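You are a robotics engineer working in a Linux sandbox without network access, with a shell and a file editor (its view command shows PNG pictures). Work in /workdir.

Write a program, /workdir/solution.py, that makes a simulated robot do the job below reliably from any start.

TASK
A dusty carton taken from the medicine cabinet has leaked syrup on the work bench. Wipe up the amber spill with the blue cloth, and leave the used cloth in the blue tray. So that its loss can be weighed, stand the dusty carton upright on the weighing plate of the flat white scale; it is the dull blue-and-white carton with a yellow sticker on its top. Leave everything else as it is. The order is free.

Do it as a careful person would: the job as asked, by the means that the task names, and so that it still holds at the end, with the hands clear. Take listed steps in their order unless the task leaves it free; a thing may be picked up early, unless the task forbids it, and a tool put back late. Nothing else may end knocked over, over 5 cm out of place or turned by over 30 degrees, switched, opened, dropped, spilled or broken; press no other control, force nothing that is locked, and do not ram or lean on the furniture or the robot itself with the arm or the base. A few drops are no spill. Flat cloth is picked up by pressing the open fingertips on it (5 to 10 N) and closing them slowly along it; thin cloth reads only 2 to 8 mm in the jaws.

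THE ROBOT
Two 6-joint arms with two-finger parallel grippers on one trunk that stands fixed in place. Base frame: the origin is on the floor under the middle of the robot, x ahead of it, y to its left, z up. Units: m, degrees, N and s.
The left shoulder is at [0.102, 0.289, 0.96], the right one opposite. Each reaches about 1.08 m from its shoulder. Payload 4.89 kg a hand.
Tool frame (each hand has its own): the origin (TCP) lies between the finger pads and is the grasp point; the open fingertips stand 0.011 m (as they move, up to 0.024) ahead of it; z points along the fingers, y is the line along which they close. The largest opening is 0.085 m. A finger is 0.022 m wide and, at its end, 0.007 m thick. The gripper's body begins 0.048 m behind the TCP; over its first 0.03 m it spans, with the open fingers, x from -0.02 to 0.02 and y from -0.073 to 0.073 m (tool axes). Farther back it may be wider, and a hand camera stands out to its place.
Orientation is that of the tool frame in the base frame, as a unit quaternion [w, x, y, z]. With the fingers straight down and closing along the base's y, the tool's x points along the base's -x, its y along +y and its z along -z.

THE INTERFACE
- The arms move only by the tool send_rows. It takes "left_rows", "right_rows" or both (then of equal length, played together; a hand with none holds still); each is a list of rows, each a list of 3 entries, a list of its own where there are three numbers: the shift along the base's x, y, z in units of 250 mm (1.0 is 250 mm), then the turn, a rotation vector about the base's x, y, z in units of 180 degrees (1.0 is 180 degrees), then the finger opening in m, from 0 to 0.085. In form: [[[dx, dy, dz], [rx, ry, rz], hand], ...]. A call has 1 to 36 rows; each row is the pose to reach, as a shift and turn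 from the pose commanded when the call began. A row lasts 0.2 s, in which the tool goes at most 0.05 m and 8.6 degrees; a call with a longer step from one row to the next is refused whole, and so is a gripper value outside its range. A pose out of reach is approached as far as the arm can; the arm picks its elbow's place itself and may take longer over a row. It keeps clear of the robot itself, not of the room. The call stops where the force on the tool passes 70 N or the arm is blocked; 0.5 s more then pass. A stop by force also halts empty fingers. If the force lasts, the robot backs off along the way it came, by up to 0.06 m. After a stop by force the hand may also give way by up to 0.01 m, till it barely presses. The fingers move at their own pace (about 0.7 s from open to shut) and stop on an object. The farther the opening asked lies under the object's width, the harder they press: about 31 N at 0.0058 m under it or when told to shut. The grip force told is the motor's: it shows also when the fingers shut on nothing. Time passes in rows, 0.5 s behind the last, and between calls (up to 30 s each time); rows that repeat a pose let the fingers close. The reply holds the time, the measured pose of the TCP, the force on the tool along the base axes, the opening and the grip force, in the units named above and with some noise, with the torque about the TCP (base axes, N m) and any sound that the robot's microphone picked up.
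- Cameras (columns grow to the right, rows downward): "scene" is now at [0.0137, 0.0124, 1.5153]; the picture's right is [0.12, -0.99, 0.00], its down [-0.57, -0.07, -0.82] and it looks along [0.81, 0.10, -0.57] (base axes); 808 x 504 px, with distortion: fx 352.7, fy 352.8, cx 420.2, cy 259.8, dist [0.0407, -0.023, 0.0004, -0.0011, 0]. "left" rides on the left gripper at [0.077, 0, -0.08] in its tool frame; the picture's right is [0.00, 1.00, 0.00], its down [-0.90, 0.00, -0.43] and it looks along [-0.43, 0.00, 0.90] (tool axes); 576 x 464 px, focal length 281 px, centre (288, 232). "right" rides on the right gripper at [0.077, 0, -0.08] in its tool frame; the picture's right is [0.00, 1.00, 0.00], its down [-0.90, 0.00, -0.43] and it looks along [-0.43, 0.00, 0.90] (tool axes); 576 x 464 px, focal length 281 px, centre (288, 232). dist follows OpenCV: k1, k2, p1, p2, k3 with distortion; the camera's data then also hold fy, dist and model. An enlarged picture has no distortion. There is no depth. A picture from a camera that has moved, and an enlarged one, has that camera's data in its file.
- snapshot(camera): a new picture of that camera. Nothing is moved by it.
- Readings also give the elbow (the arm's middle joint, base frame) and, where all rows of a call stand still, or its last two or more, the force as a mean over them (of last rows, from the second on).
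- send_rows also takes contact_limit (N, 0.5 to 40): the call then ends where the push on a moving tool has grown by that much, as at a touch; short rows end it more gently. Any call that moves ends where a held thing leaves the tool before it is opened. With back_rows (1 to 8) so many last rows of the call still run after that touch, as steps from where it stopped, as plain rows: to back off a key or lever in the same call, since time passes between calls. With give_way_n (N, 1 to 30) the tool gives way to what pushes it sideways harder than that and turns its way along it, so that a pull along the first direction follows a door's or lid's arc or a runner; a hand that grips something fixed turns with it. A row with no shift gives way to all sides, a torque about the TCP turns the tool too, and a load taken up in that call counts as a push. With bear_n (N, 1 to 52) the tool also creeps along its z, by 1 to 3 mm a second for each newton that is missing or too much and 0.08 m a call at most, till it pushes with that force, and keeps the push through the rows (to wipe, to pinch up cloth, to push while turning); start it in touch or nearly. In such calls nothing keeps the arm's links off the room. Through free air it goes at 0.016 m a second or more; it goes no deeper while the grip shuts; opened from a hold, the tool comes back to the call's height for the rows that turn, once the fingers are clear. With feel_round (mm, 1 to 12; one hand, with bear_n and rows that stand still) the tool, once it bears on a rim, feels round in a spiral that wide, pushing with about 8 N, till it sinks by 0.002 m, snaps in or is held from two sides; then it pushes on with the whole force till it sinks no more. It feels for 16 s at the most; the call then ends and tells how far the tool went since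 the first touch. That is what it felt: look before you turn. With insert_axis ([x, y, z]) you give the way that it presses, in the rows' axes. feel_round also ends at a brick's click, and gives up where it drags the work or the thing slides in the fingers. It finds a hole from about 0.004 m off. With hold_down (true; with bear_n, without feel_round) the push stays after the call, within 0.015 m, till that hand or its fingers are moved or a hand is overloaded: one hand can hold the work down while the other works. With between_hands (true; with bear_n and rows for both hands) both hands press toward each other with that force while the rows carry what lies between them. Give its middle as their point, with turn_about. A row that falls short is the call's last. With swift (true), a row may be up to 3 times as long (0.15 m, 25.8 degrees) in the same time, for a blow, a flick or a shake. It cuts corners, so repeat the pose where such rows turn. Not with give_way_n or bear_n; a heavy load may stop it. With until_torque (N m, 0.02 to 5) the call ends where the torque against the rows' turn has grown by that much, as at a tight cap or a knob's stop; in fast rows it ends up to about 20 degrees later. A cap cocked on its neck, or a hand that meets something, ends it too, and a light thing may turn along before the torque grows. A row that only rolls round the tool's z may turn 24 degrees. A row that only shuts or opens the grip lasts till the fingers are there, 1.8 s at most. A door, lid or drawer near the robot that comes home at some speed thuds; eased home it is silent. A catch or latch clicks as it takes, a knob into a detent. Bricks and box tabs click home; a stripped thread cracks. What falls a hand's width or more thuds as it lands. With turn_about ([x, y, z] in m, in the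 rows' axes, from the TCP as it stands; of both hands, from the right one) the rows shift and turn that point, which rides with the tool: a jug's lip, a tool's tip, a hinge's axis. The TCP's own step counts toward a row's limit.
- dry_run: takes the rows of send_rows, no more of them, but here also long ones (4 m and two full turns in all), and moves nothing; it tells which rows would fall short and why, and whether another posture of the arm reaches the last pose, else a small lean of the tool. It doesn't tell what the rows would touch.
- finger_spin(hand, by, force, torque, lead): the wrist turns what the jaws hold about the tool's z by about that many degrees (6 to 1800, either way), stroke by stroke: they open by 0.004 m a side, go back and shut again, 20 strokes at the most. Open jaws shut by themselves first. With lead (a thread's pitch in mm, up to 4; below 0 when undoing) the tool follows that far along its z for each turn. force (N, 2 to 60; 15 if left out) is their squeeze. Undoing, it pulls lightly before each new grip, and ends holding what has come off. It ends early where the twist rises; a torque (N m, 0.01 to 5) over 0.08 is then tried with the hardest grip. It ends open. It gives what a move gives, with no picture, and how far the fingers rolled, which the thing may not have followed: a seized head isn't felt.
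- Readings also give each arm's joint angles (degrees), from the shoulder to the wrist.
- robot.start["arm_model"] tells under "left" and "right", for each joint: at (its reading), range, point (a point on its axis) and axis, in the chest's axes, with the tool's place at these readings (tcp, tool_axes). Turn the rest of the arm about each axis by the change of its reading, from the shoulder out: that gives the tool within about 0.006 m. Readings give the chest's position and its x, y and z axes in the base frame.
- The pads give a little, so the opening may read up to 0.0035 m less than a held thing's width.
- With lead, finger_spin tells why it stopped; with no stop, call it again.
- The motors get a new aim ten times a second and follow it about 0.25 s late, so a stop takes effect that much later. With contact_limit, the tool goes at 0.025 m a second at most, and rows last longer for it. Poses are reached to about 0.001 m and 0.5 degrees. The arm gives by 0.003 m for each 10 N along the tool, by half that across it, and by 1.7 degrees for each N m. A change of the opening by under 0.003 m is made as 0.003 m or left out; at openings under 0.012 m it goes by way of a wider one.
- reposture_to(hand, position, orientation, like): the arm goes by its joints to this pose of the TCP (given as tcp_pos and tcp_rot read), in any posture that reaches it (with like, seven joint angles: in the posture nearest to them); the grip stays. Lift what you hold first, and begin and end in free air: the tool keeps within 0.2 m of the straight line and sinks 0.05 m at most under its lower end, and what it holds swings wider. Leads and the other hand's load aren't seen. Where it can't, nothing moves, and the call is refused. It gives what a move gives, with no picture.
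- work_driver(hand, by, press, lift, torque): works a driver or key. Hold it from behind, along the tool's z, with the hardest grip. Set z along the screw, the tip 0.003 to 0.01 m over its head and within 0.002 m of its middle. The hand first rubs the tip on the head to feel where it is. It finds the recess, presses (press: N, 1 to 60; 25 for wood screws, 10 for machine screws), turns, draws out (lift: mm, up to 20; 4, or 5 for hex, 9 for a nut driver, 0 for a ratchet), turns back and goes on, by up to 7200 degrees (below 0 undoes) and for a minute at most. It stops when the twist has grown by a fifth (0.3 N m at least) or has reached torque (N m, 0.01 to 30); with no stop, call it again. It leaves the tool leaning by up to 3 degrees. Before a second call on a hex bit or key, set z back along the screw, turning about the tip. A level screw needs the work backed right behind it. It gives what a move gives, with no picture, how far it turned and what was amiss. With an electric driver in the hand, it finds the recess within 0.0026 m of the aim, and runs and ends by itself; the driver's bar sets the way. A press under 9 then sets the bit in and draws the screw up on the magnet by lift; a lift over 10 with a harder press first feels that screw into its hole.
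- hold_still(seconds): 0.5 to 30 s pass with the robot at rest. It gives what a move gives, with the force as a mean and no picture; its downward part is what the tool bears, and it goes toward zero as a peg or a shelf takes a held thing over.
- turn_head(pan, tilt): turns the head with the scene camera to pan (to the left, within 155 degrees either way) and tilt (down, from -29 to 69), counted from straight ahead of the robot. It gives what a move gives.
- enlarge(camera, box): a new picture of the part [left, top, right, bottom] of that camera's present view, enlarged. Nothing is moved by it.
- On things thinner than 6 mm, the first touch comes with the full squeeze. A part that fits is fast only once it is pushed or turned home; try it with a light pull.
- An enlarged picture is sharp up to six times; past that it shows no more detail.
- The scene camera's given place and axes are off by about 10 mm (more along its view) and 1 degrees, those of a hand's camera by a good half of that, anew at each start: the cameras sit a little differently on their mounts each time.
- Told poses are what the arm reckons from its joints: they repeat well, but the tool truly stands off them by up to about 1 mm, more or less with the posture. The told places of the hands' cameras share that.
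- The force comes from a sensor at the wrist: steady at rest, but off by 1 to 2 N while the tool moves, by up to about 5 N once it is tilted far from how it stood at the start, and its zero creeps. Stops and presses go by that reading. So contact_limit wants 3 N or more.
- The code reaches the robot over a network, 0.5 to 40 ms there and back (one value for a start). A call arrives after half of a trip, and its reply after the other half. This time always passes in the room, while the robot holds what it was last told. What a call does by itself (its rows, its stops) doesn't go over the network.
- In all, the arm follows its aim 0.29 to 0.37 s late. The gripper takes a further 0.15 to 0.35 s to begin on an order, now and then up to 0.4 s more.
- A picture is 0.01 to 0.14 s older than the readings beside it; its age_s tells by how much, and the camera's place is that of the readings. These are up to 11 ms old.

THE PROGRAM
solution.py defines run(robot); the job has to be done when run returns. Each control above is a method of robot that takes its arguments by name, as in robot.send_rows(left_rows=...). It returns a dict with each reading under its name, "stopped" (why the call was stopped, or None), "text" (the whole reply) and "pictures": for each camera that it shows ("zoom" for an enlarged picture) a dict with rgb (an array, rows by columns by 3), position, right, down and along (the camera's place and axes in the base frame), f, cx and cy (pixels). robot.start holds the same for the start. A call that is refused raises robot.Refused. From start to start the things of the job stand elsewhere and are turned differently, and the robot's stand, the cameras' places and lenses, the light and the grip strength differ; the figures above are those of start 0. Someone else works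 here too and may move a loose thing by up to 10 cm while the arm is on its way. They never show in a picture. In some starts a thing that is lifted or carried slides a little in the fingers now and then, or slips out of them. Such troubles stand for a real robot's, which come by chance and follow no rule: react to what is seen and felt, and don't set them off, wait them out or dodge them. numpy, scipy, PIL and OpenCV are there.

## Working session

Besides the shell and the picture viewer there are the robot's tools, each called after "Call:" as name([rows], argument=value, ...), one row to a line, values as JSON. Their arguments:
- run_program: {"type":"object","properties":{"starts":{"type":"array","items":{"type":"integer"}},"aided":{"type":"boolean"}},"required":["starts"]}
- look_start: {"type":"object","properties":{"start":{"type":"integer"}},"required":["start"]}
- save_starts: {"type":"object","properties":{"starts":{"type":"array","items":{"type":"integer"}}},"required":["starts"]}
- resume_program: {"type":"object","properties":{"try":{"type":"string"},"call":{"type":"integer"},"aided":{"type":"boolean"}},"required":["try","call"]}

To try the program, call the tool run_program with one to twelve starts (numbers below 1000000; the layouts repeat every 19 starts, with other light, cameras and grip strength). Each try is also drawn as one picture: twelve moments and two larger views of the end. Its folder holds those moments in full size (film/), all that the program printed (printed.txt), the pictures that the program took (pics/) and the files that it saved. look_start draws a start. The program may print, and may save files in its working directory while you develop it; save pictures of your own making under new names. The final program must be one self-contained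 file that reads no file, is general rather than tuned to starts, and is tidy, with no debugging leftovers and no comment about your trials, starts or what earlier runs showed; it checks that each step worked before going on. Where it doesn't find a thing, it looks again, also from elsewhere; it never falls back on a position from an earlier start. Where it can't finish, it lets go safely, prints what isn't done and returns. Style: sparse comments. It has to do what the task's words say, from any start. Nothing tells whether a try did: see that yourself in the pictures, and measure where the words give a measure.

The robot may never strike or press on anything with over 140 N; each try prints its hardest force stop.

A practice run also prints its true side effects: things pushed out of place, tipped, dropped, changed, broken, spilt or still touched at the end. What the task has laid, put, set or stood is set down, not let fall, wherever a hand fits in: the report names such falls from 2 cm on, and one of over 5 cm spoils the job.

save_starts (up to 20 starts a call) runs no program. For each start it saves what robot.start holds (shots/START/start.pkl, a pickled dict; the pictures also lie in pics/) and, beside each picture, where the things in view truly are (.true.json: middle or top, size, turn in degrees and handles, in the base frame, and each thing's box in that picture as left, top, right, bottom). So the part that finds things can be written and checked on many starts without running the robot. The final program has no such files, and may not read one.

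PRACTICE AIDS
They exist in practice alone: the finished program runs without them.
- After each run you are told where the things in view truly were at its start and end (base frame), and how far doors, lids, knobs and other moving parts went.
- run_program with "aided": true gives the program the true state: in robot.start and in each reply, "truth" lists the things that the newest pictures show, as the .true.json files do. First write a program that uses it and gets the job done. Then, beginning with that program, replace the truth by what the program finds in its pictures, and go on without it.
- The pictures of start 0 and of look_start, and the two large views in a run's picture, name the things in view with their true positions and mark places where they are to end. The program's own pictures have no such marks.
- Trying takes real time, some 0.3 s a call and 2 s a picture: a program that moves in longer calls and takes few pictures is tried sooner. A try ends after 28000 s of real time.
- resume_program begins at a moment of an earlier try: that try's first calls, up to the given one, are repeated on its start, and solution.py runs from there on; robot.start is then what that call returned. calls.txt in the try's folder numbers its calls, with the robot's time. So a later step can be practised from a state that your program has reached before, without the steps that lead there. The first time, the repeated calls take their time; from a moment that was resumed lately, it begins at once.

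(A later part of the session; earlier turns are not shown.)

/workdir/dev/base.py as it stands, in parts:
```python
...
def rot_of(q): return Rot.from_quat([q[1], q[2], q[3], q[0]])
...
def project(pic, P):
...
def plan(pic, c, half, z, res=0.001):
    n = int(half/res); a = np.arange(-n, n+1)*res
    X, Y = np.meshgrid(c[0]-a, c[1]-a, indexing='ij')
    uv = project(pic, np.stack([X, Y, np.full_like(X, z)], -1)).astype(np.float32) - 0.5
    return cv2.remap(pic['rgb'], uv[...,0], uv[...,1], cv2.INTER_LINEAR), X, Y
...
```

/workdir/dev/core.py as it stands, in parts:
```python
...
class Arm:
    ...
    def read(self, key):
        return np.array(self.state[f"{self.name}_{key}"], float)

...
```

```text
truly, at the end (base frame, m): cleaning cloth middle [1.009, 0.202, 0.81], its own corners [[1.099, 0.152, 0.804], [0.96, 0.12, 0.801], [0.896, 0.239, 0.801], [1.063, 0.294, 0.801]], 51% lying open; blue stock tray middle [0.726, 0.49, 0.825], turned -168.0 degrees; multivitamin carton dated 01/27 middle [0.739, -0.198, 0.873], turned -133.0 degrees; bench scale pan top [0.74, -0.198, 0.818], turned -180.0 degrees; multivitamin carton flap middle [0.94, 0.35, 0.911], turned to -0.0 degrees (shut 0.0, open 170.0); vitamin C syrup carton flap middle [0.94, 0.44, 0.915], turned to -0.0 degrees (shut 0.0, open 170.0); opened multivitamin carton middle [0.94, 0.35, 0.855], turned -90.0 degrees; opened vitamin C syrup carton middle [0.94, 0.44, 0.857], turned -94.0 degrees; lid middle [1.04, 0.45, 0.892], turned -90.0 degrees; cough syrup carton flap middle [1.087, 0.353, 0.926], turned to 125.0 degrees (shut 0.0, open 170.0); opened cough syrup carton middle [1.05, 0.35, 0.853], turned -86.0 degrees; dosing cup middle [0.94, 0.54, 0.821], turned -90.0 degrees; left bench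 drawer middle [0.815, 0.378, 0.678], slid to 0.0 (shut 0.0, open 0.32)
truly, parts that move: bench scale tare button slides from 0 (shut) to 2 (open) mm: -0 at the start, -0 to -0 on the way, -0 at the end; multivitamin carton flap turns from 0 (shut) to 170 (open) degrees: -0 at the start, -0 to -0 on the way, -0 at the end; spray bottle trigger turns from 0 (shut) to 20 (open) degrees: -0 at the start, -0 to -0 on the way, -0 at the end; cough syrup carton flap turns from 0 (shut) to 170 (open) degrees: 125 at the start, 125 to 125 on the way, 125 at the end; vitamin C syrup carton flap turns from 0 (shut) to 170 (open) degrees: -0 at the start, -0 to -0 on the way, -0 at the end; middle bench drawer slides from 0 (shut) to 320 (open) mm: 0 at the start, 0 to 0 on the way, 0 at the end; left bench drawer slides from 0 (shut) to 320 (open) mm: 0 at the start, 0 to 0 on the way, 0 at the end
     1.9 left [0.4494, 0.5794, 1.1502] F [-0.1, 0.4, 0.0] w 0.0851 g 0.1 el 100  
     4.9 right [0.45, -0.5501, 1.1505] F [0.0, -0.1, 0.1] w 0.0851 g 0.1 el 101  
plan left -35.0 10 -42.264879369471025
    10.0 left [0.8368, 0.081, 1.0635] F [-0.4, 0.9, -0.2] w 0.0851 g 0.0 el 39  
    11.3 left [0.8543, 0.0689, 0.9594] F [-0.2, 0.8, 0.2] w 0.0851 g 0.2 el 46  
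    12.7 left [0.8542, 0.0687, 0.8858] F [-0.5, 0.5, 0.4] w 0.0851 g 0.1 el 53  
    14.4 left [0.8542, 0.069, 0.8855] F [-0.4, 0.6, 0.0] w 0.0453 g 41.8 el 53  
    15.8 left [0.8541, 0.0692, 0.9194] F [-0.4, 0.5, -1.6] w 0.0449 g 42.2 el 51  
TRUTH multivitamin carton dated ([0.854, 0.069, 0.889], -125.0, 0)
    17.8 left [0.7398, 0.0018, 0.9205] F [0.1, 0.6, -1.4] w 0.0449 g 41.3 el 70  
    20.4 left [0.7402, -0.1978, 0.9198] F [0.5, 0.6, -1.6] w 0.0449 g 41.5 el 30  
TRUTH multivitamin carton dated ([0.739, -0.198, 0.889], -133.0, 1)
    22.2 left [0.7394, -0.1975, 0.904] F [0.0, 0.9, 0.1] w 0.0449 g 41.7 el 32 stopped in row 6 (left hand): the force on the tool changed by as much as was asked; the commanded pose now li 
    23.8 left [0.7394, -0.1976, 0.904] F [-0.2, 0.4, 0.2] w 0.0851 g 0.1 el 32  
    25.4 left [0.7398, -0.1976, 0.9943] F [-0.2, 0.8, 0.1] w 0.0851 g 0.0 el 16  
TRUTH multivitamin carton dated ([0.739, -0.198, 0.873], -133.0, 0)
TRUTH bench scale pan ([0.74, -0.198, 0.818], -180.0, None)
    30.5 left [0.4496, 0.5797, 1.1499] F [0.1, 0.6, 0.0] w 0.0851 g 0.0 el 100  
    32.5 left [0.6764, 0.4892, 1.119] F [-0.1, 1.0, 0.4] w 0.0851 g 0.1 el 75  
    35.1 left [0.7403, 0.1621, 1.0304] F [-0.9, 0.7, -0.1] w 0.0851 g 0.1 el 65  
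    36.7 left [0.8693, 0.2171, 0.9602] F [0.1, 0.2, 0.5] w 0.0851 g 0.0 el 69  
    38.1 left [0.9395, 0.209, 0.8799] F [0.1, 0.7, 0.1] w 0.0851 g 0.1 el 65  
    40.6 left [0.7003, 0.3001, 1.1006] F [-0.5, 0.4, -0.6] w 0.0851 g 0.0 el 72

start 8: the program ran to its end; ended at 43 s after 33 calls; force stops 0; side effects: none; picture: runs/005_start8/film.png
truly, at the start (base frame, m): cleaning cloth middle [1.009, 0.202, 0.81], its own corners [[1.099, 0.152, 0.804], [0.96, 0.12, 0.801], [0.897, 0.238, 0.801], [1.063, 0.294, 0.801]], 51% lying open; blue stock tray middle [0.77, 0.498, 0.825], turned 1.0 degrees; multivitamin carton dated 01/27 middle [0.726, 0.246, 0.855], turned -179.0 degrees; bench scale pan top [0.74, -0.198, 0.818], turned 180.0 degrees; bench scale tare button middle [0.685, -0.094, 0.819], slid to -0.0 (shut 0.0, open 0.002); bench scale middle [0.74, -0.18, 0.809], turned 180.0 degrees; vitamin C syrup carton flap middle [0.94, 0.44, 0.915], turned to -0.0 degrees (shut 0.0, open 170.0); multivitamin carton middle [0.935, -0.09, 0.855], turned -97.0 degrees
truly, at the end (base frame, m): cleaning cloth middle [1.009, 0.202, 0.81], its own corners [[1.099, 0.152, 0.804], [0.96, 0.12, 0.801], [0.897, 0.238, 0.801], [1.063, 0.294, 0.801]], 51% lying open; blue stock tray middle [0.77, 0.498, 0.825], turned 1.0 degrees; multivitamin carton dated 01/27 middle [0.739, -0.198, 0.873], turned 138.0 degrees; bench scale pan top [0.74, -0.198, 0.818], turned 180.0 degrees; multivitamin carton flap middle [0.94, 0.35, 0.911], turned to -0.0 degrees (shut 0.0, open 170.0); vitamin C syrup carton flap middle [0.94, 0.44, 0.915], turned to -0.0 degrees (shut 0.0, open 170.0); opened multivitamin carton middle [0.94, 0.35, 0.855],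 turned -90.0 degrees; opened vitamin C syrup carton middle [0.94, 0.44, 0.857], turned -94.0 degrees; lid middle [1.04, 0.45, 0.892], turned -90.0 degrees; cough syrup carton flap middle [1.088, 0.352, 0.926], turned to 125.0 degrees (shut 0.0, open 170.0); opened cough syrup carton middle [1.05, 0.35, 0.853], turned -86.0 degrees; dosing cup middle [0.94, 0.54, 0.821], turned -90.0 degrees; left bench drawer middle [0.816, 0.378, 0.678], slid to 0.0 (shut 0.0, open 0.32)
truly, parts that move: bench scale tare button slides from 0 (shut) to 2 (open) mm: -0 at the start, -0 to -0 on the way, -0 at the end; vitamin C syrup carton flap turns from 0 (shut) to 170 (open) degrees: -0 at the start, -0 to -0 on the way, -0 at the end; multivitamin carton flap turns from 0 (shut) to 170 (open) degrees: -0 at the start, -0 to -0 on the way, -0 at the end; cough syrup carton flap turns from 0 (shut) to 170 (open) degrees: 125 at the start, 125 to 125 on the way, 125 at the end; left bench drawer slides from 0 (shut) to 320 (open) mm: 0 at the start, 0 to 0 on the way, 0 at the end; middle bench drawer slides from 0 (shut) to 320 (open) mm: 0 at the start, 0 to 0 on the way, 0 at the end
     1.7 left [0.4498, 0.58, 1.1503] F [0.1, -0.5, -0.2] w 0.0851 g 0.0 el 100  
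     4.9 right [0.4496, -0.5501, 1.1498] F [-0.3, 0.0, 0.3] w 0.0851 g 0.1 el 101  
plan left 1.0 10 -42.26662400543978
     9.3 left [0.7044, 0.2454, 1.0629] F [0.1, -0.6, 0.0] w 0.0851 g 0.1 el 84  
    10.6 left [0.7263, 0.2463, 0.9607] F [0.0, -0.8, 0.7] w 0.0851 g 0.1 el 90  
    12.1 left [0.7265, 0.2466, 0.885] F [-0.1, -1.0, 0.4] w 0.0851 g 0.1 el 94  
    13.9 left [0.7265, 0.2465, 0.8839] F [-0.3, -1.1, 0.5] w 0.0461 g 40.2 el 94  
    15.4 left [0.7255, 0.2457, 0.9206] F [0.5, -0.7, -1.4] w 0.0461 g 39.7 el 92  
TRUTH multivitamin carton dated ([0.725, 0.245, 0.892], -178.0, 0)
    18.7 left [0.7399, 0.0021, 0.9198] F [0.3, 0.1, -1.4] w 0.0461 g 39.8 el 70  
    21.5 left [0.7399, -0.1978, 0.9195] F [0.2, -0.4, -1.3] w 0.0461 g 39.2 el 30  
TRUTH multivitamin carton dated ([0.74, -0.198, 0.89], 138.0, 1)
    23.4 left [0.74, -0.1979, 0.9024] F [0.1, -0.4, 0.6] w 0.0461 g 39.3 el 32 stopped in row 7 (left hand): the force on the tool changed by as much as was asked; the commanded pose now li 
    24.9 left [0.74, -0.1978, 0.9024] F [0.0, -0.8, 1.0] w 0.0851 g 0.2 el 32  
    26.5 left [0.7404, -0.1981, 0.9926] F [0.0, -0.3, -0.2] w 0.0851 g 0.1 el 16  
TRUTH multivitamin carton dated ([0.739, -0.198, 0.873], 138.0, 0)
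    31.6 left [0.4499, 0.5802, 1.1496] F [0.1, -0.1, -0.1] w 0.0851 g 0.0 el 100  
    34.7 left [0.7193, 0.4983, 1.1208] F [-0.1, 0.2, 0.0] w 0.0851 g 0.0 el 67  
    38.0 left [0.7409, 0.1615, 1.0288] F [-0.3, 0.5, 0.1] w 0.0851 g 0.1 el 65  
    39.5 left [0.8691, 0.2159, 0.9609] F [-0.2, -1.5, 0.6] w 0.0851 g 0.1 el 68  
    40.8 left [0.9404, 0.2099, 0.8799] F [-0.1, -1.1, -0.4] w 0.0851 g 0.1 el 64  
    43.4 left [0.6995, 0.2996, 1.0995] F [0.2, -0.4, -0.1] w 0.0851 g 0.2 el 73

start 10: the program ran to its end; ended at 40 s after 33 calls; force stops 0; side effects: none; picture: runs/005_start10/film.png
truly, at the start (base frame, m): cleaning cloth middle [1.009, 0.102, 0.81], its own corners [[1.099, 0.052, 0.804], [0.96, 0.02, 0.801], [0.897, 0.138, 0.801], [1.063, 0.194, 0.801]], 51% lying open; blue stock tray middle [0.693, 0.341, 0.825], turned -176.0 degrees; multivitamin carton dated 01/27 middle [0.888, -0.055, 0.855], turned -94.0 degrees; bench scale pan top [0.74, -0.298, 0.818], turned 180.0 degrees; bench scale tare button middle [0.685, -0.194, 0.819], slid to -0.0 (shut 0.0, open 0.002); bench scale middle [0.74, -0.28, 0.809], turned 180.0 degrees
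truly, at the end (base frame, m): cleaning cloth middle [1.009, 0.102, 0.81], its own corners [[1.099, 0.052, 0.804], [0.96, 0.02, 0.801], [0.897, 0.138, 0.801], [1.063, 0.194, 0.801]], 51% lying open; blue stock tray middle [0.693, 0.341, 0.825], turned -176.0 degrees; multivitamin carton dated 01/27 middle [0.74, -0.298, 0.873], turned -80.0 degrees; bench scale pan top [0.74, -0.298, 0.818], turned 180.0 degrees; vitamin C syrup carton flap middle [0.94, 0.34, 0.915], turned to -0.0 degrees (shut 0.0, open 170.0); multivitamin carton flap middle [0.94, 0.25, 0.911], turned to -0.0 degrees (shut 0.0, open 170.0); opened vitamin C syrup carton middle [0.94, 0.34, 0.857], turned -94.0 degrees; opened multivitamin carton middle [0.94, 0.25, 0.855], turned -90.0 degrees; dosing cup middle [0.94, 0.44, 0.821], turned -90.0 degrees; lid middle [1.04, 0.35, 0.892], turned -90.0 degrees; expired cough syrup carton middle [0.935, 0.535, 0.853], turned -96.0 degrees; cough syrup carton flap middle [1.088, 0.252, 0.926], turned to 125.0 degrees (shut 0.0, open 170.0); cough syrup bottle middle [1.04, 0.35, 0.848], turned -90.0 degrees; opened cough syrup carton middle [1.05, 0.25, 0.853], turned -86.0 degrees; left bench drawer middle [0.816, 0.278, 0.678], slid to 0.0 (shut 0.0, open 0.32)
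truly, parts that move: bench scale tare button slides from 0 (shut) to 2 (open) mm: -0 at the start, -0 to -0 on the way, -0 at the end; multivitamin carton flap turns from 0 (shut) to 170 (open) degrees: -0 at the start, -0 to -0 on the way, -0 at the end; spray bottle trigger turns from 0 (shut) to 20 (open) degrees: -0 at the start, -0 to -0 on the way, -0 at the end; middle bench drawer slides from 0 (shut) to 320 (open) mm: 0 at the start, 0 to 0 on the way, 0 at the end; vitamin C syrup carton flap turns from 0 (shut) to 170 (open) degrees: -0 at the start, -0 to -0 on the way, -0 at the end; cough syrup carton flap turns from 0 (shut) to 170 (open) degrees: 125 at the start, 125 to 125 on the way, 125 at the end; left bench drawer slides from 0 (shut) to 320 (open) mm: 0 at the start, 0 to 0 on the way, 0 at the end
     2.8 left [0.4499, 0.5808, 1.1497] F [0.3, -0.2, -0.3] w 0.0851 g 0.1 el 100  
     5.2 right [0.4498, -0.55, 1.1505] F [0.3, 0.3, 0.0] w 0.0851 g 0.1 el 101  
plan right -4.0 10 10.180449860138836
    10.6 right [0.8674, -0.053, 1.062] F [-0.3, -0.1, -0.3] w 0.0851 g 0.1 el 15  
    11.9 right [0.888, -0.056, 0.9609] F [0.3, 0.4, -0.2] w 0.0851 g 0.1 el 30  
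    13.4 right [0.8878, -0.0548, 0.8849] F [0.1, 0.2, 0.2] w 0.0851 g 0.2 el 38  
    15.1 right [0.8878, -0.0549, 0.8851] F [0.4, -0.5, 0.6] w 0.0451 g 32.8 el 38  
    16.6 right [0.8882, -0.0546, 0.9201] F [0.3, 0.0, -1.4] w 0.0451 g 33.2 el 35  
TRUTH multivitamin carton dated ([0.888, -0.054, 0.89], -94.0, 0)
    18.8 right [0.7402, -0.0984, 0.919] F [0.2, 0.3, -2.0] w 0.0451 g 32.8 el 80  
    21.5 right [0.7402, -0.2972, 0.9206] F [-0.2, 0.1, -1.9] w 0.0451 g 32.8 el 92  
TRUTH multivitamin carton dated ([0.74, -0.297, 0.89], -80.0, 0)
    23.4 right [0.74, -0.2977, 0.9032] F [-0.6, 0.1, -1.3] w 0.0451 g 32.1 el 93 stopped in row 7 (right hand): the force on the tool changed by as much as was asked; the commanded pose now l 
    24.9 right [0.74, -0.2977, 0.9032] F [0.1, 0.2, -0.1] w 0.0848 g 0.1 el 93  
    26.6 right [0.7397, -0.2977, 0.9934] F [-0.4, 0.2, -0.1] w 0.0848 g 0.0 el 87  
TRUTH multivitamin carton dated ([0.74, -0.298, 0.873], -80.0, 0)
    29.4 right [0.4497, -0.5494, 1.1496] F [0.2, 0.2, 0.2] w 0.0848 g 0.2 el 101  
    31.9 left [0.643, 0.3408, 1.1196] F [0.3, 0.1, -0.2] w 0.0851 g 0.1 el 81  
    34.2 left [0.7401, 0.062, 1.0301] F [-0.1, -0.7, 0.3] w 0.0851 g 0.1 el 54  
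    35.9 left [0.8717, 0.1302, 0.9601] F [1.0, -0.6, 1.5] w 0.0851 g 0.0 el 62  
    37.1 left [0.9402, 0.1162, 0.881] F [0.4, -0.6, 1.0] w 0.0851 g 0.1 el 57  
    39.8 left [0.6996, 0.2998, 1.0992] F [0.6, 0.1, -0.2] w 0.0851 g 0.0 el 73

start 12: the program ran to its end; ended at 39 s after 33 calls; force stops 0; side effects: dusty multi tipped; scale was pushed out of place; picture: runs/005_start12/film.png
truly, at the start (base frame, m): cleaning cloth middle [1.059, 0.152, 0.81], its own corners [[1.149, 0.102, 0.804], [1.01, 0.07, 0.801], [0.946, 0.189, 0.801], [1.113, 0.244, 0.801]], 51% lying open; blue stock tray middle [0.754, 0.432, 0.825], turned 171.0 degrees; multivitamin carton dated 01/27 middle [0.943, -0.038, 0.855], turned 70.0 degrees; bench scale pan top [0.79, -0.248, 0.818], turned 180.0 degrees; bench scale tare button middle [0.735, -0.144, 0.819], slid to -0.0 (shut 0.0, open 0.002); bench scale middle [0.79, -0.23, 0.809], turned 180.0 degrees
truly, at the end (base frame, m): cleaning cloth middle [1.059, 0.152, 0.81], its own corners [[1.149, 0.102, 0.804], [1.01, 0.07, 0.801], [0.946, 0.189, 0.801], [1.113, 0.244, 0.801]], 51% lying open; blue stock tray middle [0.754, 0.432, 0.825], turned 171.0 degrees; multivitamin carton dated 01/27 middle [0.764, -0.223, 0.822], turned 92.0 degrees; bench scale pan top [0.787, -0.389, 0.818], turned 177.0 degrees; multivitamin carton flap middle [0.99, 0.3, 0.911], turned to -0.0 degrees (shut 0.0, open 170.0); vitamin C syrup carton flap middle [0.99, 0.39, 0.915], turned to -0.0 degrees (shut 0.0, open 170.0); opened multivitamin carton middle [0.99, 0.3, 0.855], turned -90.0 degrees; opened vitamin C syrup carton middle [0.99, 0.39, 0.857], turned -94.0 degrees; dosing cup middle [0.99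, 0.49, 0.821], turned -90.0 degrees
truly, parts that move: bench scale tare button slides from 0 (shut) to 2 (open) mm: -0 at the start, -0 to -0 on the way, -0 at the end; multivitamin carton flap turns from 0 (shut) to 170 (open) degrees: -0 at the start, -0 to -0 on the way, -0 at the end; spray bottle trigger turns from 0 (shut) to 20 (open) degrees: -0 at the start, -0 to -0 on the way, -0 at the end; middle bench drawer slides from 0 (shut) to 320 (open) mm: 0 at the start, 0 to 0 on the way, 0 at the end; vitamin C syrup carton flap turns from 0 (shut) to 170 (open) degrees: -0 at the start, -0 to -0 on the way, -0 at the end; left bench drawer slides from 0 (shut) to 320 (open) mm: 0 at the start, 0 to 0 on the way, 0 at the end; cough syrup carton flap turns from 0 (shut) to 170 (open) degrees: 125 at the start, 125 to 125 on the way, 125 at the end
     2.5 left [0.4493, 0.5799, 1.1502] F [0.0, 0.0, -0.1] w 0.0852 g 0.0 el 100  
     5.3 right [0.4501, -0.5497, 1.1501] F [0.5, -0.5, 0.0] w 0.0852 g 0.0 el 101  
plan right -19.999999999999993 30 13.268959971410837
    10.8 right [0.8858, -0.0178, 1.0497] F [0.0, 0.6, 0.5] w 0.0852 g 0.0 el 33  
    12.0 right [0.9434, -0.0378, 0.9599] F [-0.1, 0.4, 0.6] w 0.0852 g 0.0 el 27  
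    13.4 right [0.9434, -0.0374, 0.8841] F [-0.4, 0.4, -0.1] w 0.0852 g 0.1 el 33  
    15.1 right [0.9434, -0.0376, 0.8843] F [-0.5, 0.3, 0.2] w 0.0501 g 28.9 el 33  
    16.5 right [0.9427, -0.0383, 0.9201] F [0.1, 0.6, -1.8] w 0.0501 g 29.1 el 31  
TRUTH multivitamin carton dated ([0.942, -0.039, 0.891], 70.0, 0)
    18.7 right [0.7906, -0.0483, 0.9203] F [0.6, -0.1, 2.2] w 0.0456 g 25.4 el 83  
    21.3 right [0.7889, -0.2462, 0.9196] F [-1.0, 5.4, 1.4] w 0.046 g 26.3 el 97  
TRUTH multivitamin carton dated ([0.791, -0.242, 0.86], 100.0, 34)
TRUTH bench scale pan ([0.787, -0.388, 0.818], 177.0, None)
    22.3 right [0.7891, -0.2466, 0.9196] F [-0.8, 3.6, 1.1] w 0.046 g 26.2 el 97 stopped in row 2 (right hand): the force on the tool changed by as much as was asked; the commanded pose now l 
    23.7 right [0.7905, -0.2479, 0.9196] F [-0.7, 0.4, 0.4] w 0.0848 g 0.0 el 97  
    25.3 right [0.7894, -0.2481, 1.0097] F [-0.8, 0.3, -0.3] w 0.0848 g 0.0 el 92  
TRUTH multivitamin carton dated ([0.764, -0.223, 0.822], 92.0, 90)
TRUTH bench scale pan ([0.787, -0.389, 0.818], 177.0, None)
    28.3 right [0.4505, -0.549, 1.1499] F [0.5, -0.3, 0.6] w 0.0848 g 0.0 el 101  
    30.6 left [0.7038, 0.4312, 1.1198] F [-1.4, 0.0, -0.7] w 0.0852 g 0.0 el 71  
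    33.0 left [0.7394, 0.1126, 1.0298] F [-0.1, 0.2, -1.2] w 0.0852 g 0.1 el 61  
    34.8 left [0.9207, 0.1716, 0.9605] F [-0.9, 0.8, -1.2] w 0.0852 g 0.0 el 52  
    36.2 left [0.9893, 0.1621, 0.8799] F [-0.9, 1.6, -1.7] w 0.0852 g 0.1 el 46  
    38.8 left [0.7003, 0.2996, 1.1] F [-0.1, 0.4, -0.5] w 0.0852 g 0.1 el 73

start 14: the program ran to its end; ended at 42 s after 33 calls; force stops 0; side effects: none; picture: runs/005_start14/film.png
truly, at the start (base frame, m): cleaning cloth middle [1.059, 0.102, 0.81], its own corners [[1.149, 0.052, 0.804], [1.01, 0.02, 0.801], [0.946, 0.139, 0.801], [1.113, 0.194, 0.801]], 51% lying open; blue stock tray middle [0.76, 0.394, 0.825], turned 10.0 degrees; multivitamin carton dated 01/27 middle [0.806, -0.111, 0.855], turned -30.0 degrees; bench scale pan top [0.79, -0.298, 0.818], turned 180.0 degrees; bench scale tare button middle [0.735, -0.194, 0.819], slid to -0.0 (shut 0.0, open 0.002); bench scale middle [0.79, -0.28, 0.809], turned 180.0 degrees
truly, at the end (base frame, m): cleaning cloth middle [1.059, 0.102, 0.81], its own corners [[1.149, 0.052, 0.804], [1.01, 0.02, 0.801], [0.946, 0.139, 0.801], [1.113, 0.194, 0.801]], 51% lying open; blue stock tray middle [0.76, 0.394, 0.825], turned 10.0 degrees; multivitamin carton dated 01/27 middle [0.79, -0.298, 0.873], turned -81.0 degrees; bench scale pan top [0.79, -0.298, 0.818], turned -180.0 degrees; vitamin C syrup carton flap middle [0.99, 0.34, 0.915], turned to -0.0 degrees (shut 0.0, open 170.0); multivitamin carton flap middle [0.99, 0.25, 0.911], turned to -0.0 degrees (shut 0.0, open 170.0); opened vitamin C syrup carton middle [0.99, 0.34, 0.857], turned -94.0 degrees; opened multivitamin carton middle [0.99, 0.25, 0.855], turned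 -90.0 degrees; dosing cup middle [0.99, 0.44, 0.821], turned -90.0 degrees; lid middle [1.09, 0.35, 0.892], turned -90.0 degrees; expired cough syrup carton middle [0.985, 0.535, 0.853], turned -96.0 degrees
truly, parts that move: bench scale tare button slides from 0 (shut) to 2 (open) mm: -0 at the start, -0 to -0 on the way, -0 at the end; middle bench drawer slides from 0 (shut) to 320 (open) mm: 0 at the start, 0 to 0 on the way, 0 at the end; multivitamin carton flap turns from 0 (shut) to 170 (open) degrees: -0 at the start, -0 to -0 on the way, -0 at the end; vitamin C syrup carton flap turns from 0 (shut) to 170 (open) degrees: -0 at the start, -0 to -0 on the way, -0 at the end; left bench drawer slides from 0 (shut) to 320 (open) mm: 0 at the start, 0 to 0 on the way, 0 at the end; cough syrup carton flap turns from 0 (shut) to 170 (open) degrees: 125 at the start, 125 to 125 on the way, 125 at the end
     2.4 left [0.4497, 0.5801, 1.1503] F [0.3, -0.2, 0.1] w 0.0851 g 0.1 el 100  
     5.1 right [0.45, -0.5502, 1.1496] F [0.1, 0.0, 0.1] w 0.0851 g 0.1 el 101  
plan right 60.0 0 9.494134106234204
    10.7 right [0.8057, -0.1108, 1.065] F [-0.3, 0.6, -0.2] w 0.0851 g 0.1 el 36  
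    12.0 right [0.8058, -0.1114, 0.9604] F [-0.4, 0.5, -0.1] w 0.0851 g 0.0 el 51  
    13.6 right [0.8066, -0.1111, 0.8849] F [0.6, 0.3, -0.3] w 0.0851 g 0.0 el 58  
    15.2 right [0.8065, -0.1111, 0.8848] F [0.6, 0.3, -0.1] w 0.0448 g 24.9 el 58  
    16.7 right [0.8059, -0.1107, 0.9195] F [0.3, 1.0, -2.1] w 0.0448 g 24.9 el 55  
TRUTH multivitamin carton dated ([0.806, -0.111, 0.89], -30.0, 0)
    18.9 right [0.7898, -0.111, 0.9207] F [0.1, 0.3, -1.7] w 0.0448 g 24.9 el 59  
    21.6 right [0.7902, -0.2981, 0.9194] F [0.1, 0.5, -1.6] w 0.0448 g 25.0 el 72  
TRUTH multivitamin carton dated ([0.79, -0.298, 0.89], -81.0, 0)
    23.6 right [0.7903, -0.2978, 0.903] F [0.3, -0.1, 0.6] w 0.0448 g 24.9 el 74 stopped in row 7 (right hand): the force on the tool changed by as much as was asked; the commanded pose now l 
    25.8 right [0.7903, -0.2978, 0.903] F [0.3, -0.2, 0.3] w 0.0851 g 0.1 el 74  
    27.5 right [0.7899, -0.2981, 0.9931] F [0.4, 0.3, -0.1] w 0.0851 g 0.1 el 66  
TRUTH multivitamin carton dated ([0.79, -0.298, 0.873], -81.0, 0)
TRUTH bench scale pan ([0.79, -0.298, 0.818], -180.0, None)
    30.7 right [0.4503, -0.5494, 1.1496] F [0.5, 0.4, -0.3] w 0.0851 g 0.0 el 101  
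    33.3 left [0.7101, 0.3935, 1.1193] F [-0.4, -0.2, 0.0] w 0.0851 g 0.1 el 70  
    36.0 left [0.7398, 0.0618, 1.0302] F [0.1, 0.1, -0.4] w 0.0851 g 0.0 el 54  
    38.0 left [0.9217, 0.1285, 0.9607] F [0.2, -1.0, -0.6] w 0.0851 g 0.1 el 47  
    39.4 left [0.9896, 0.1152, 0.8795] F [0.1, -1.1, 0.1] w 0.0851 g 0.0 el 41  
    42.4 left [0.6998, 0.2999, 1.1] F [-0.2, -0.3, 0.2] w 0.0851 g 0.1 el 73
```

```bash
cd /workdir; python3 - <<'E'
import pickle,cv2,numpy as np
exec(open('dev/base.py').read())
CN='multivitamin carton dated'
tops=[];tops2=[]
for s in [0,1,2,3,4,5,6,7,8,10,12,14]:
    p,T,st=pickle.load(open(f'runs/005_start{s}/c_low0.pkl','rb'))
    c=T[CN]['centre']; yaw=T[CN]['yaw']
    for L,pp in ((tops,p),(tops2,pickle.load(open(f'runs/005_start{s}/s_zoom.pkl','rb'))[0])):
        im,_,_=plan(pp,c,0.05,0.91,0.0004)
        M=cv2.getRotationMatrix2D((125,125),-yaw,1); L.append(cv2.warpAffine(im,M,(251,251))[:,:,::-1])
o=np.vstack([np.hstack(tops[:6]),np.hstack(tops[6:]),np.hstack(tops2[:6]),np.hstack(tops2[6:])])
cv2.imwrite('dev/a.png',o)
ims=[pickle.load(open(f'runs/005_start{s}/{t}.pkl','rb'))[0]['rgb'][:,:,::-1] for s,t in ((6,'c_high'),(6,'c_low0'),(6,'c_around'),(6,'c_held'),(12,'c_low0'),(12,'c_held'),(3,'c_held2'),(12,'c_placed'))]
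cv2.imwrite('dev/b.png',cv2.resize(np.vstack([np.hstack(ims[:4]),np.hstack(ims[4:])]),None,fx=0.7,fy=0.7,interpolation=cv2.INTER_AREA))
E
```

```text
(no output)
```

View /workdir/dev/a.png

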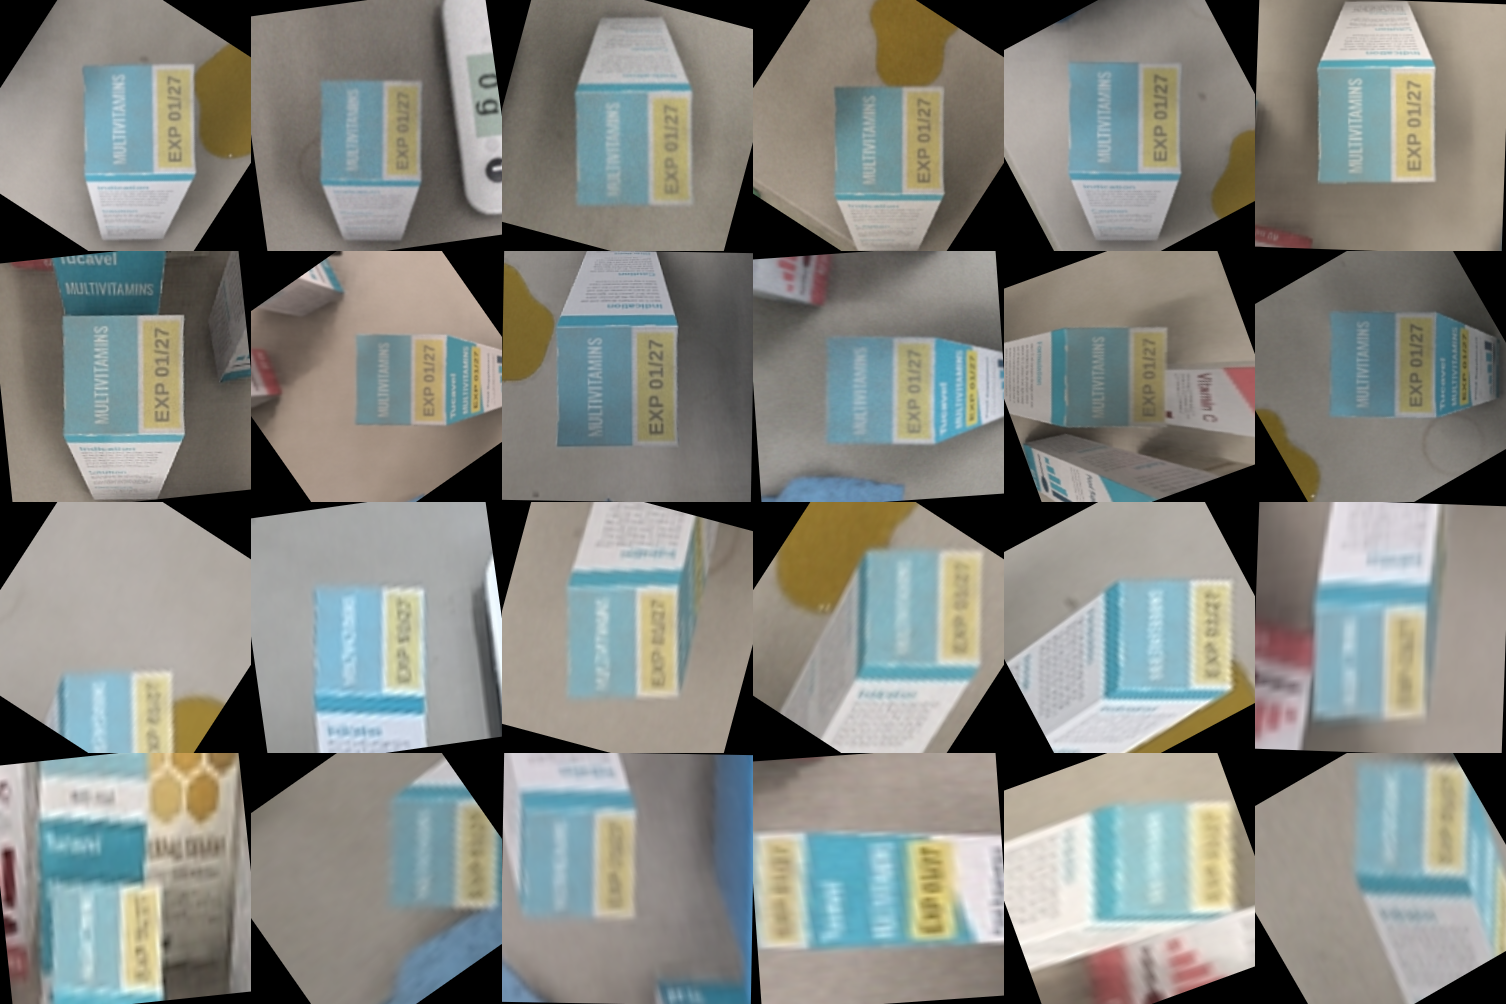

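View /workdir/dev/b.png

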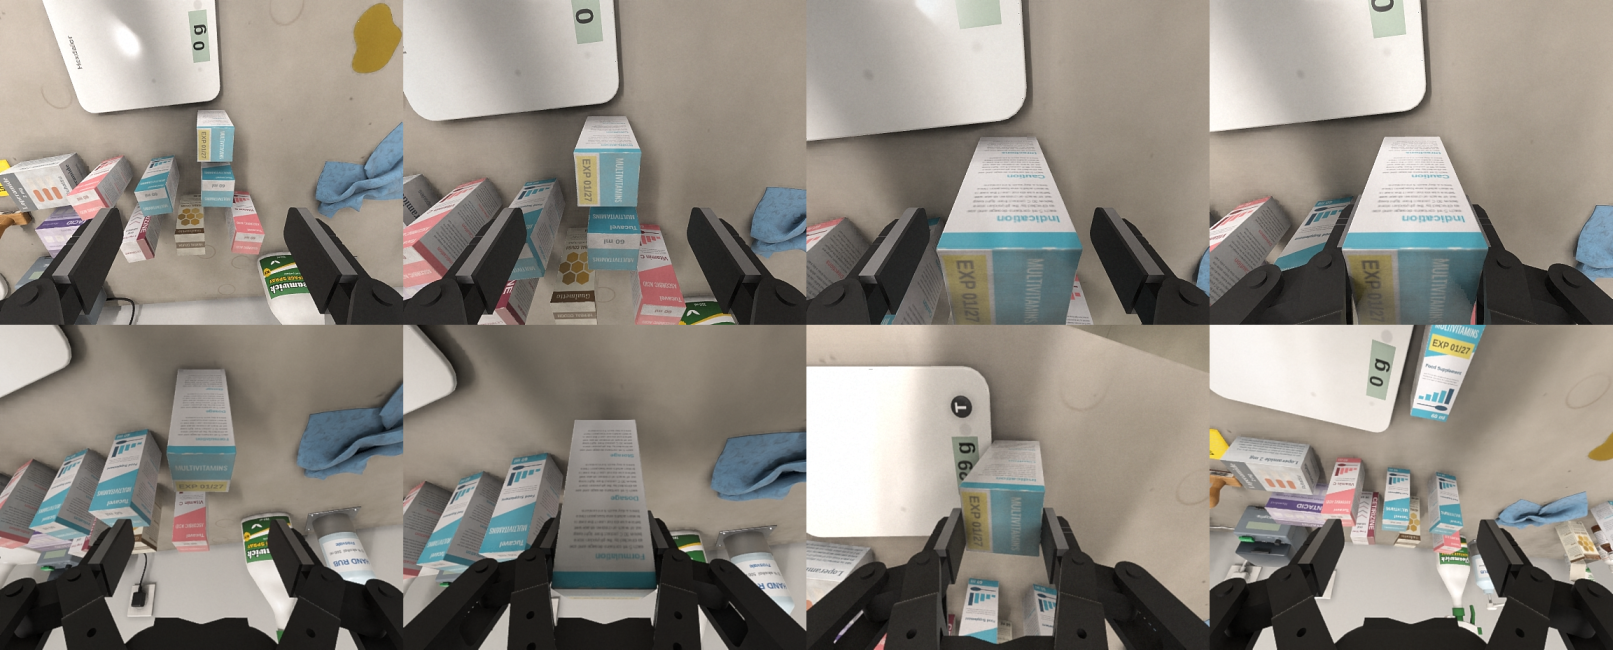

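```bash
cd /workdir; cat > dev/cal1.py <<'E'
import pickle,cv2,numpy as np
exec(open('dev/base.py').read())
out=[]
for s in [0,1,2,3,4,5,6,7,8,10,12,14]:
    p,T,st=pickle.load(open(f'runs/005_start{s}/c_low0.pkl','rb'))
    n='left' if s in(7,8) else 'right'
    R=rot_of(st[n+'_tcp_rot']); P=np.array(st[n+'_tcp_pos'])
    print(s,p['rgb'].shape,p['f'],p['cx'],p['cy'],p.get('dist'),np.round(R.inv().apply(p['position']-P),4),np.round(R.inv().apply(p['along']),3),np.round(R.inv().apply(p['right']),3))
    im=cv2.resize(p['rgb'][:,:,::-1],None,fx=2,fy=2,interpolation=cv2.INTER_CUBIC)
    im=(255*(im/255.)**0.6).astype(np.uint8)
    pts=np.array([[x,y,0.011] for x in(0.011,-0.011) for y in (-0.0495,-0.0425,0.0425,0.0495)])
    uv=project(p,R.apply(pts)+P)*2
    for q in uv: cv2.circle(im,(int(q[0]),int(q[1])),3,(0,0,255),-1)
    c=uv.mean(0).astype(int)
    out.append(im[c[1]-110:c[1]+110,c[0]-380:c[0]+380])
cv2.imwrite('dev/a.png',np.vstack([np.hstack([out[i],out[j]]) for i,j in((0,1),(6,7),(8,10))]))
E
python3 dev/cal1.py
```

```text
0 (464, 576, 3) 280.9 288.0 232.0 None [ 0.0765  0.0008 -0.0787] [-0.43   0.001  0.903] [-0.001  1.    -0.002]
1 (464, 576, 3) 280.9 288.0 232.0 None [ 0.0776  0.0009 -0.0787] [-0.429  0.001  0.903] [ 0.002  1.    -0.   ]
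2 (464, 576, 3) 280.9 288.0 232.0 None [ 0.0761 -0.0002 -0.0792] [-0.431 -0.001  0.902] [0.001 1.    0.001]
3 (464, 576, 3) 280.9 288.0 232.0 None [ 0.0765 -0.001  -0.0789] [-0.432  0.001  0.902] [ 0.     1.    -0.001]
4 (464, 576, 3) 280.9 288.0 232.0 None [ 0.0762 -0.0001 -0.0793] [-0.429  0.003  0.903] [-0.     1.    -0.003]
5 (464, 576, 3) 280.9 288.0 232.0 None [ 0.0778  0.0004 -0.0788] [-0.43  -0.002  0.903] [-0.001  1.     0.002]
6 (464, 576, 3) 280.9 288.0 232.0 None [ 0.0776 -0.0002 -0.0791] [-0.431 -0.002  0.903] [0.    1.    0.002]
7 (464, 576, 3) 280.9 288.0 232.0 None [ 0.0734 -0.0002 -0.0735] [-0.432  0.002  0.902] [ 0.002  1.    -0.001]
8 (464, 576, 3) 280.9 288.0 232.0 None [ 0.0775 -0.     -0.0797] [-0.43   0.     0.903] [-0.001  1.    -0.001]
10 (464, 576, 3) 280.9 288.0 232.0 None [ 0.078   0.0003 -0.0792] [-0.43  -0.001  0.903] [-0.     1.     0.001]
12 (464, 576, 3) 280.9 288.0 232.0 None [ 0.0783 -0.0008 -0.0791] [-0.431  0.001  0.902] [ 0.     1.    -0.001]
14 (464, 576, 3) 280.9 288.0 232.0 None [ 0.0778 -0.0007 -0.0788] [-0.431 -0.     0.903] [-0.001  1.    -0.   ]
```

View /workdir/dev/a.png

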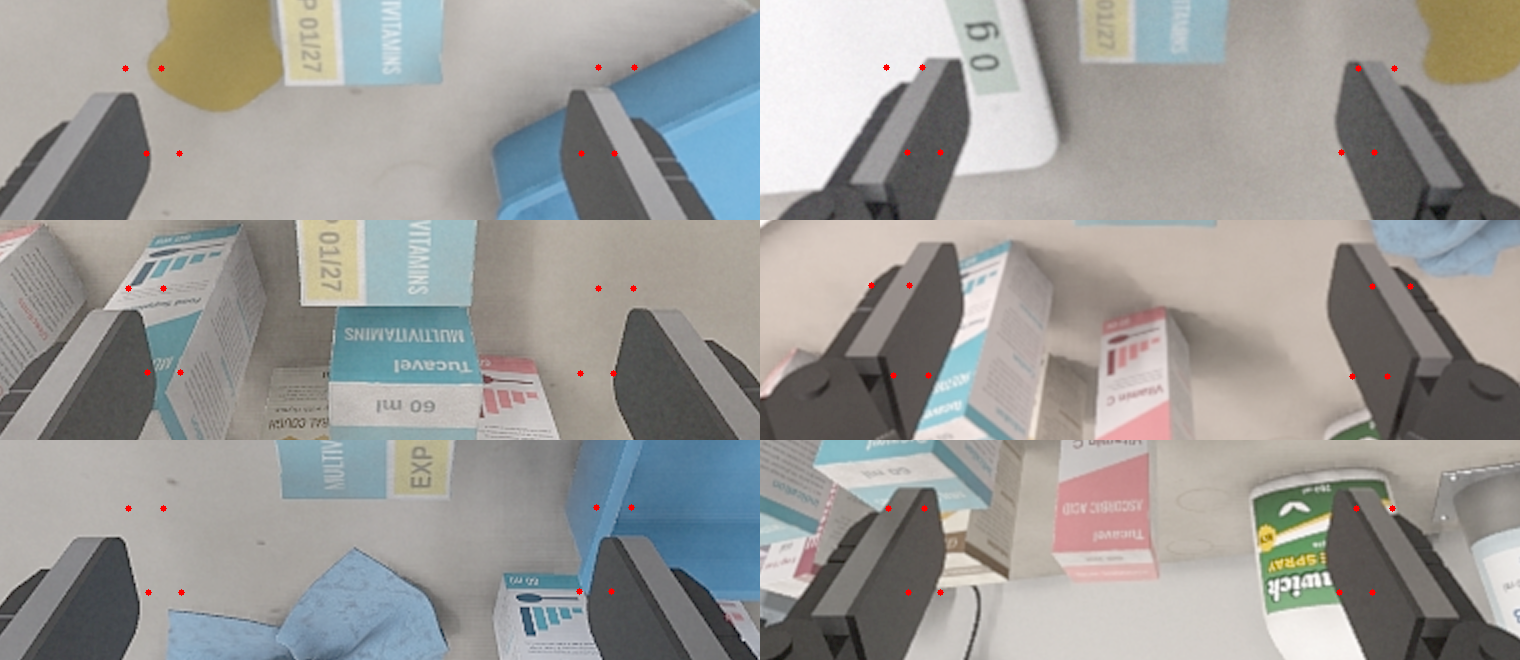

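```bash
cd /workdir; python3 - <<'E'
import pickle,cv2,numpy as np
exec(open('dev/base.py').read())
CN='multivitamin carton dated'
o=[]
for s,t in [(10,'s_zoom2'),(7,'s_zoom'),(12,'s_zoom'),(4,'s_zoom'),(12,'s_zoom2'),(0,'s_zoom2')]:
    p,T,st=pickle.load(open(f'runs/005_start{s}/{t}.pkl','rb'))
    u,v=project(p,T[CN]['centre']).astype(int)
    o.append(cv2.resize(p['rgb'][v-70:v+70,u-50:u+50,::-1],None,fx=2.6,fy=2.6,interpolation=cv2.INTER_CUBIC))
o=np.hstack(o)
o2=[]
for s,t in [(10,'c_around'),(12,'c_around'),(14,'c_around')]:
    p,T,st=pickle.load(open(f'runs/005_start{s}/{t}.pkl','rb'))
    o2.append(cv2.resize(p['rgb'][100:464,130:450,::-1],(520,400)))
cv2.imwrite('dev/a.png',np.vstack([o,np.hstack(o2)]))
E
```

```text
(no output)
```

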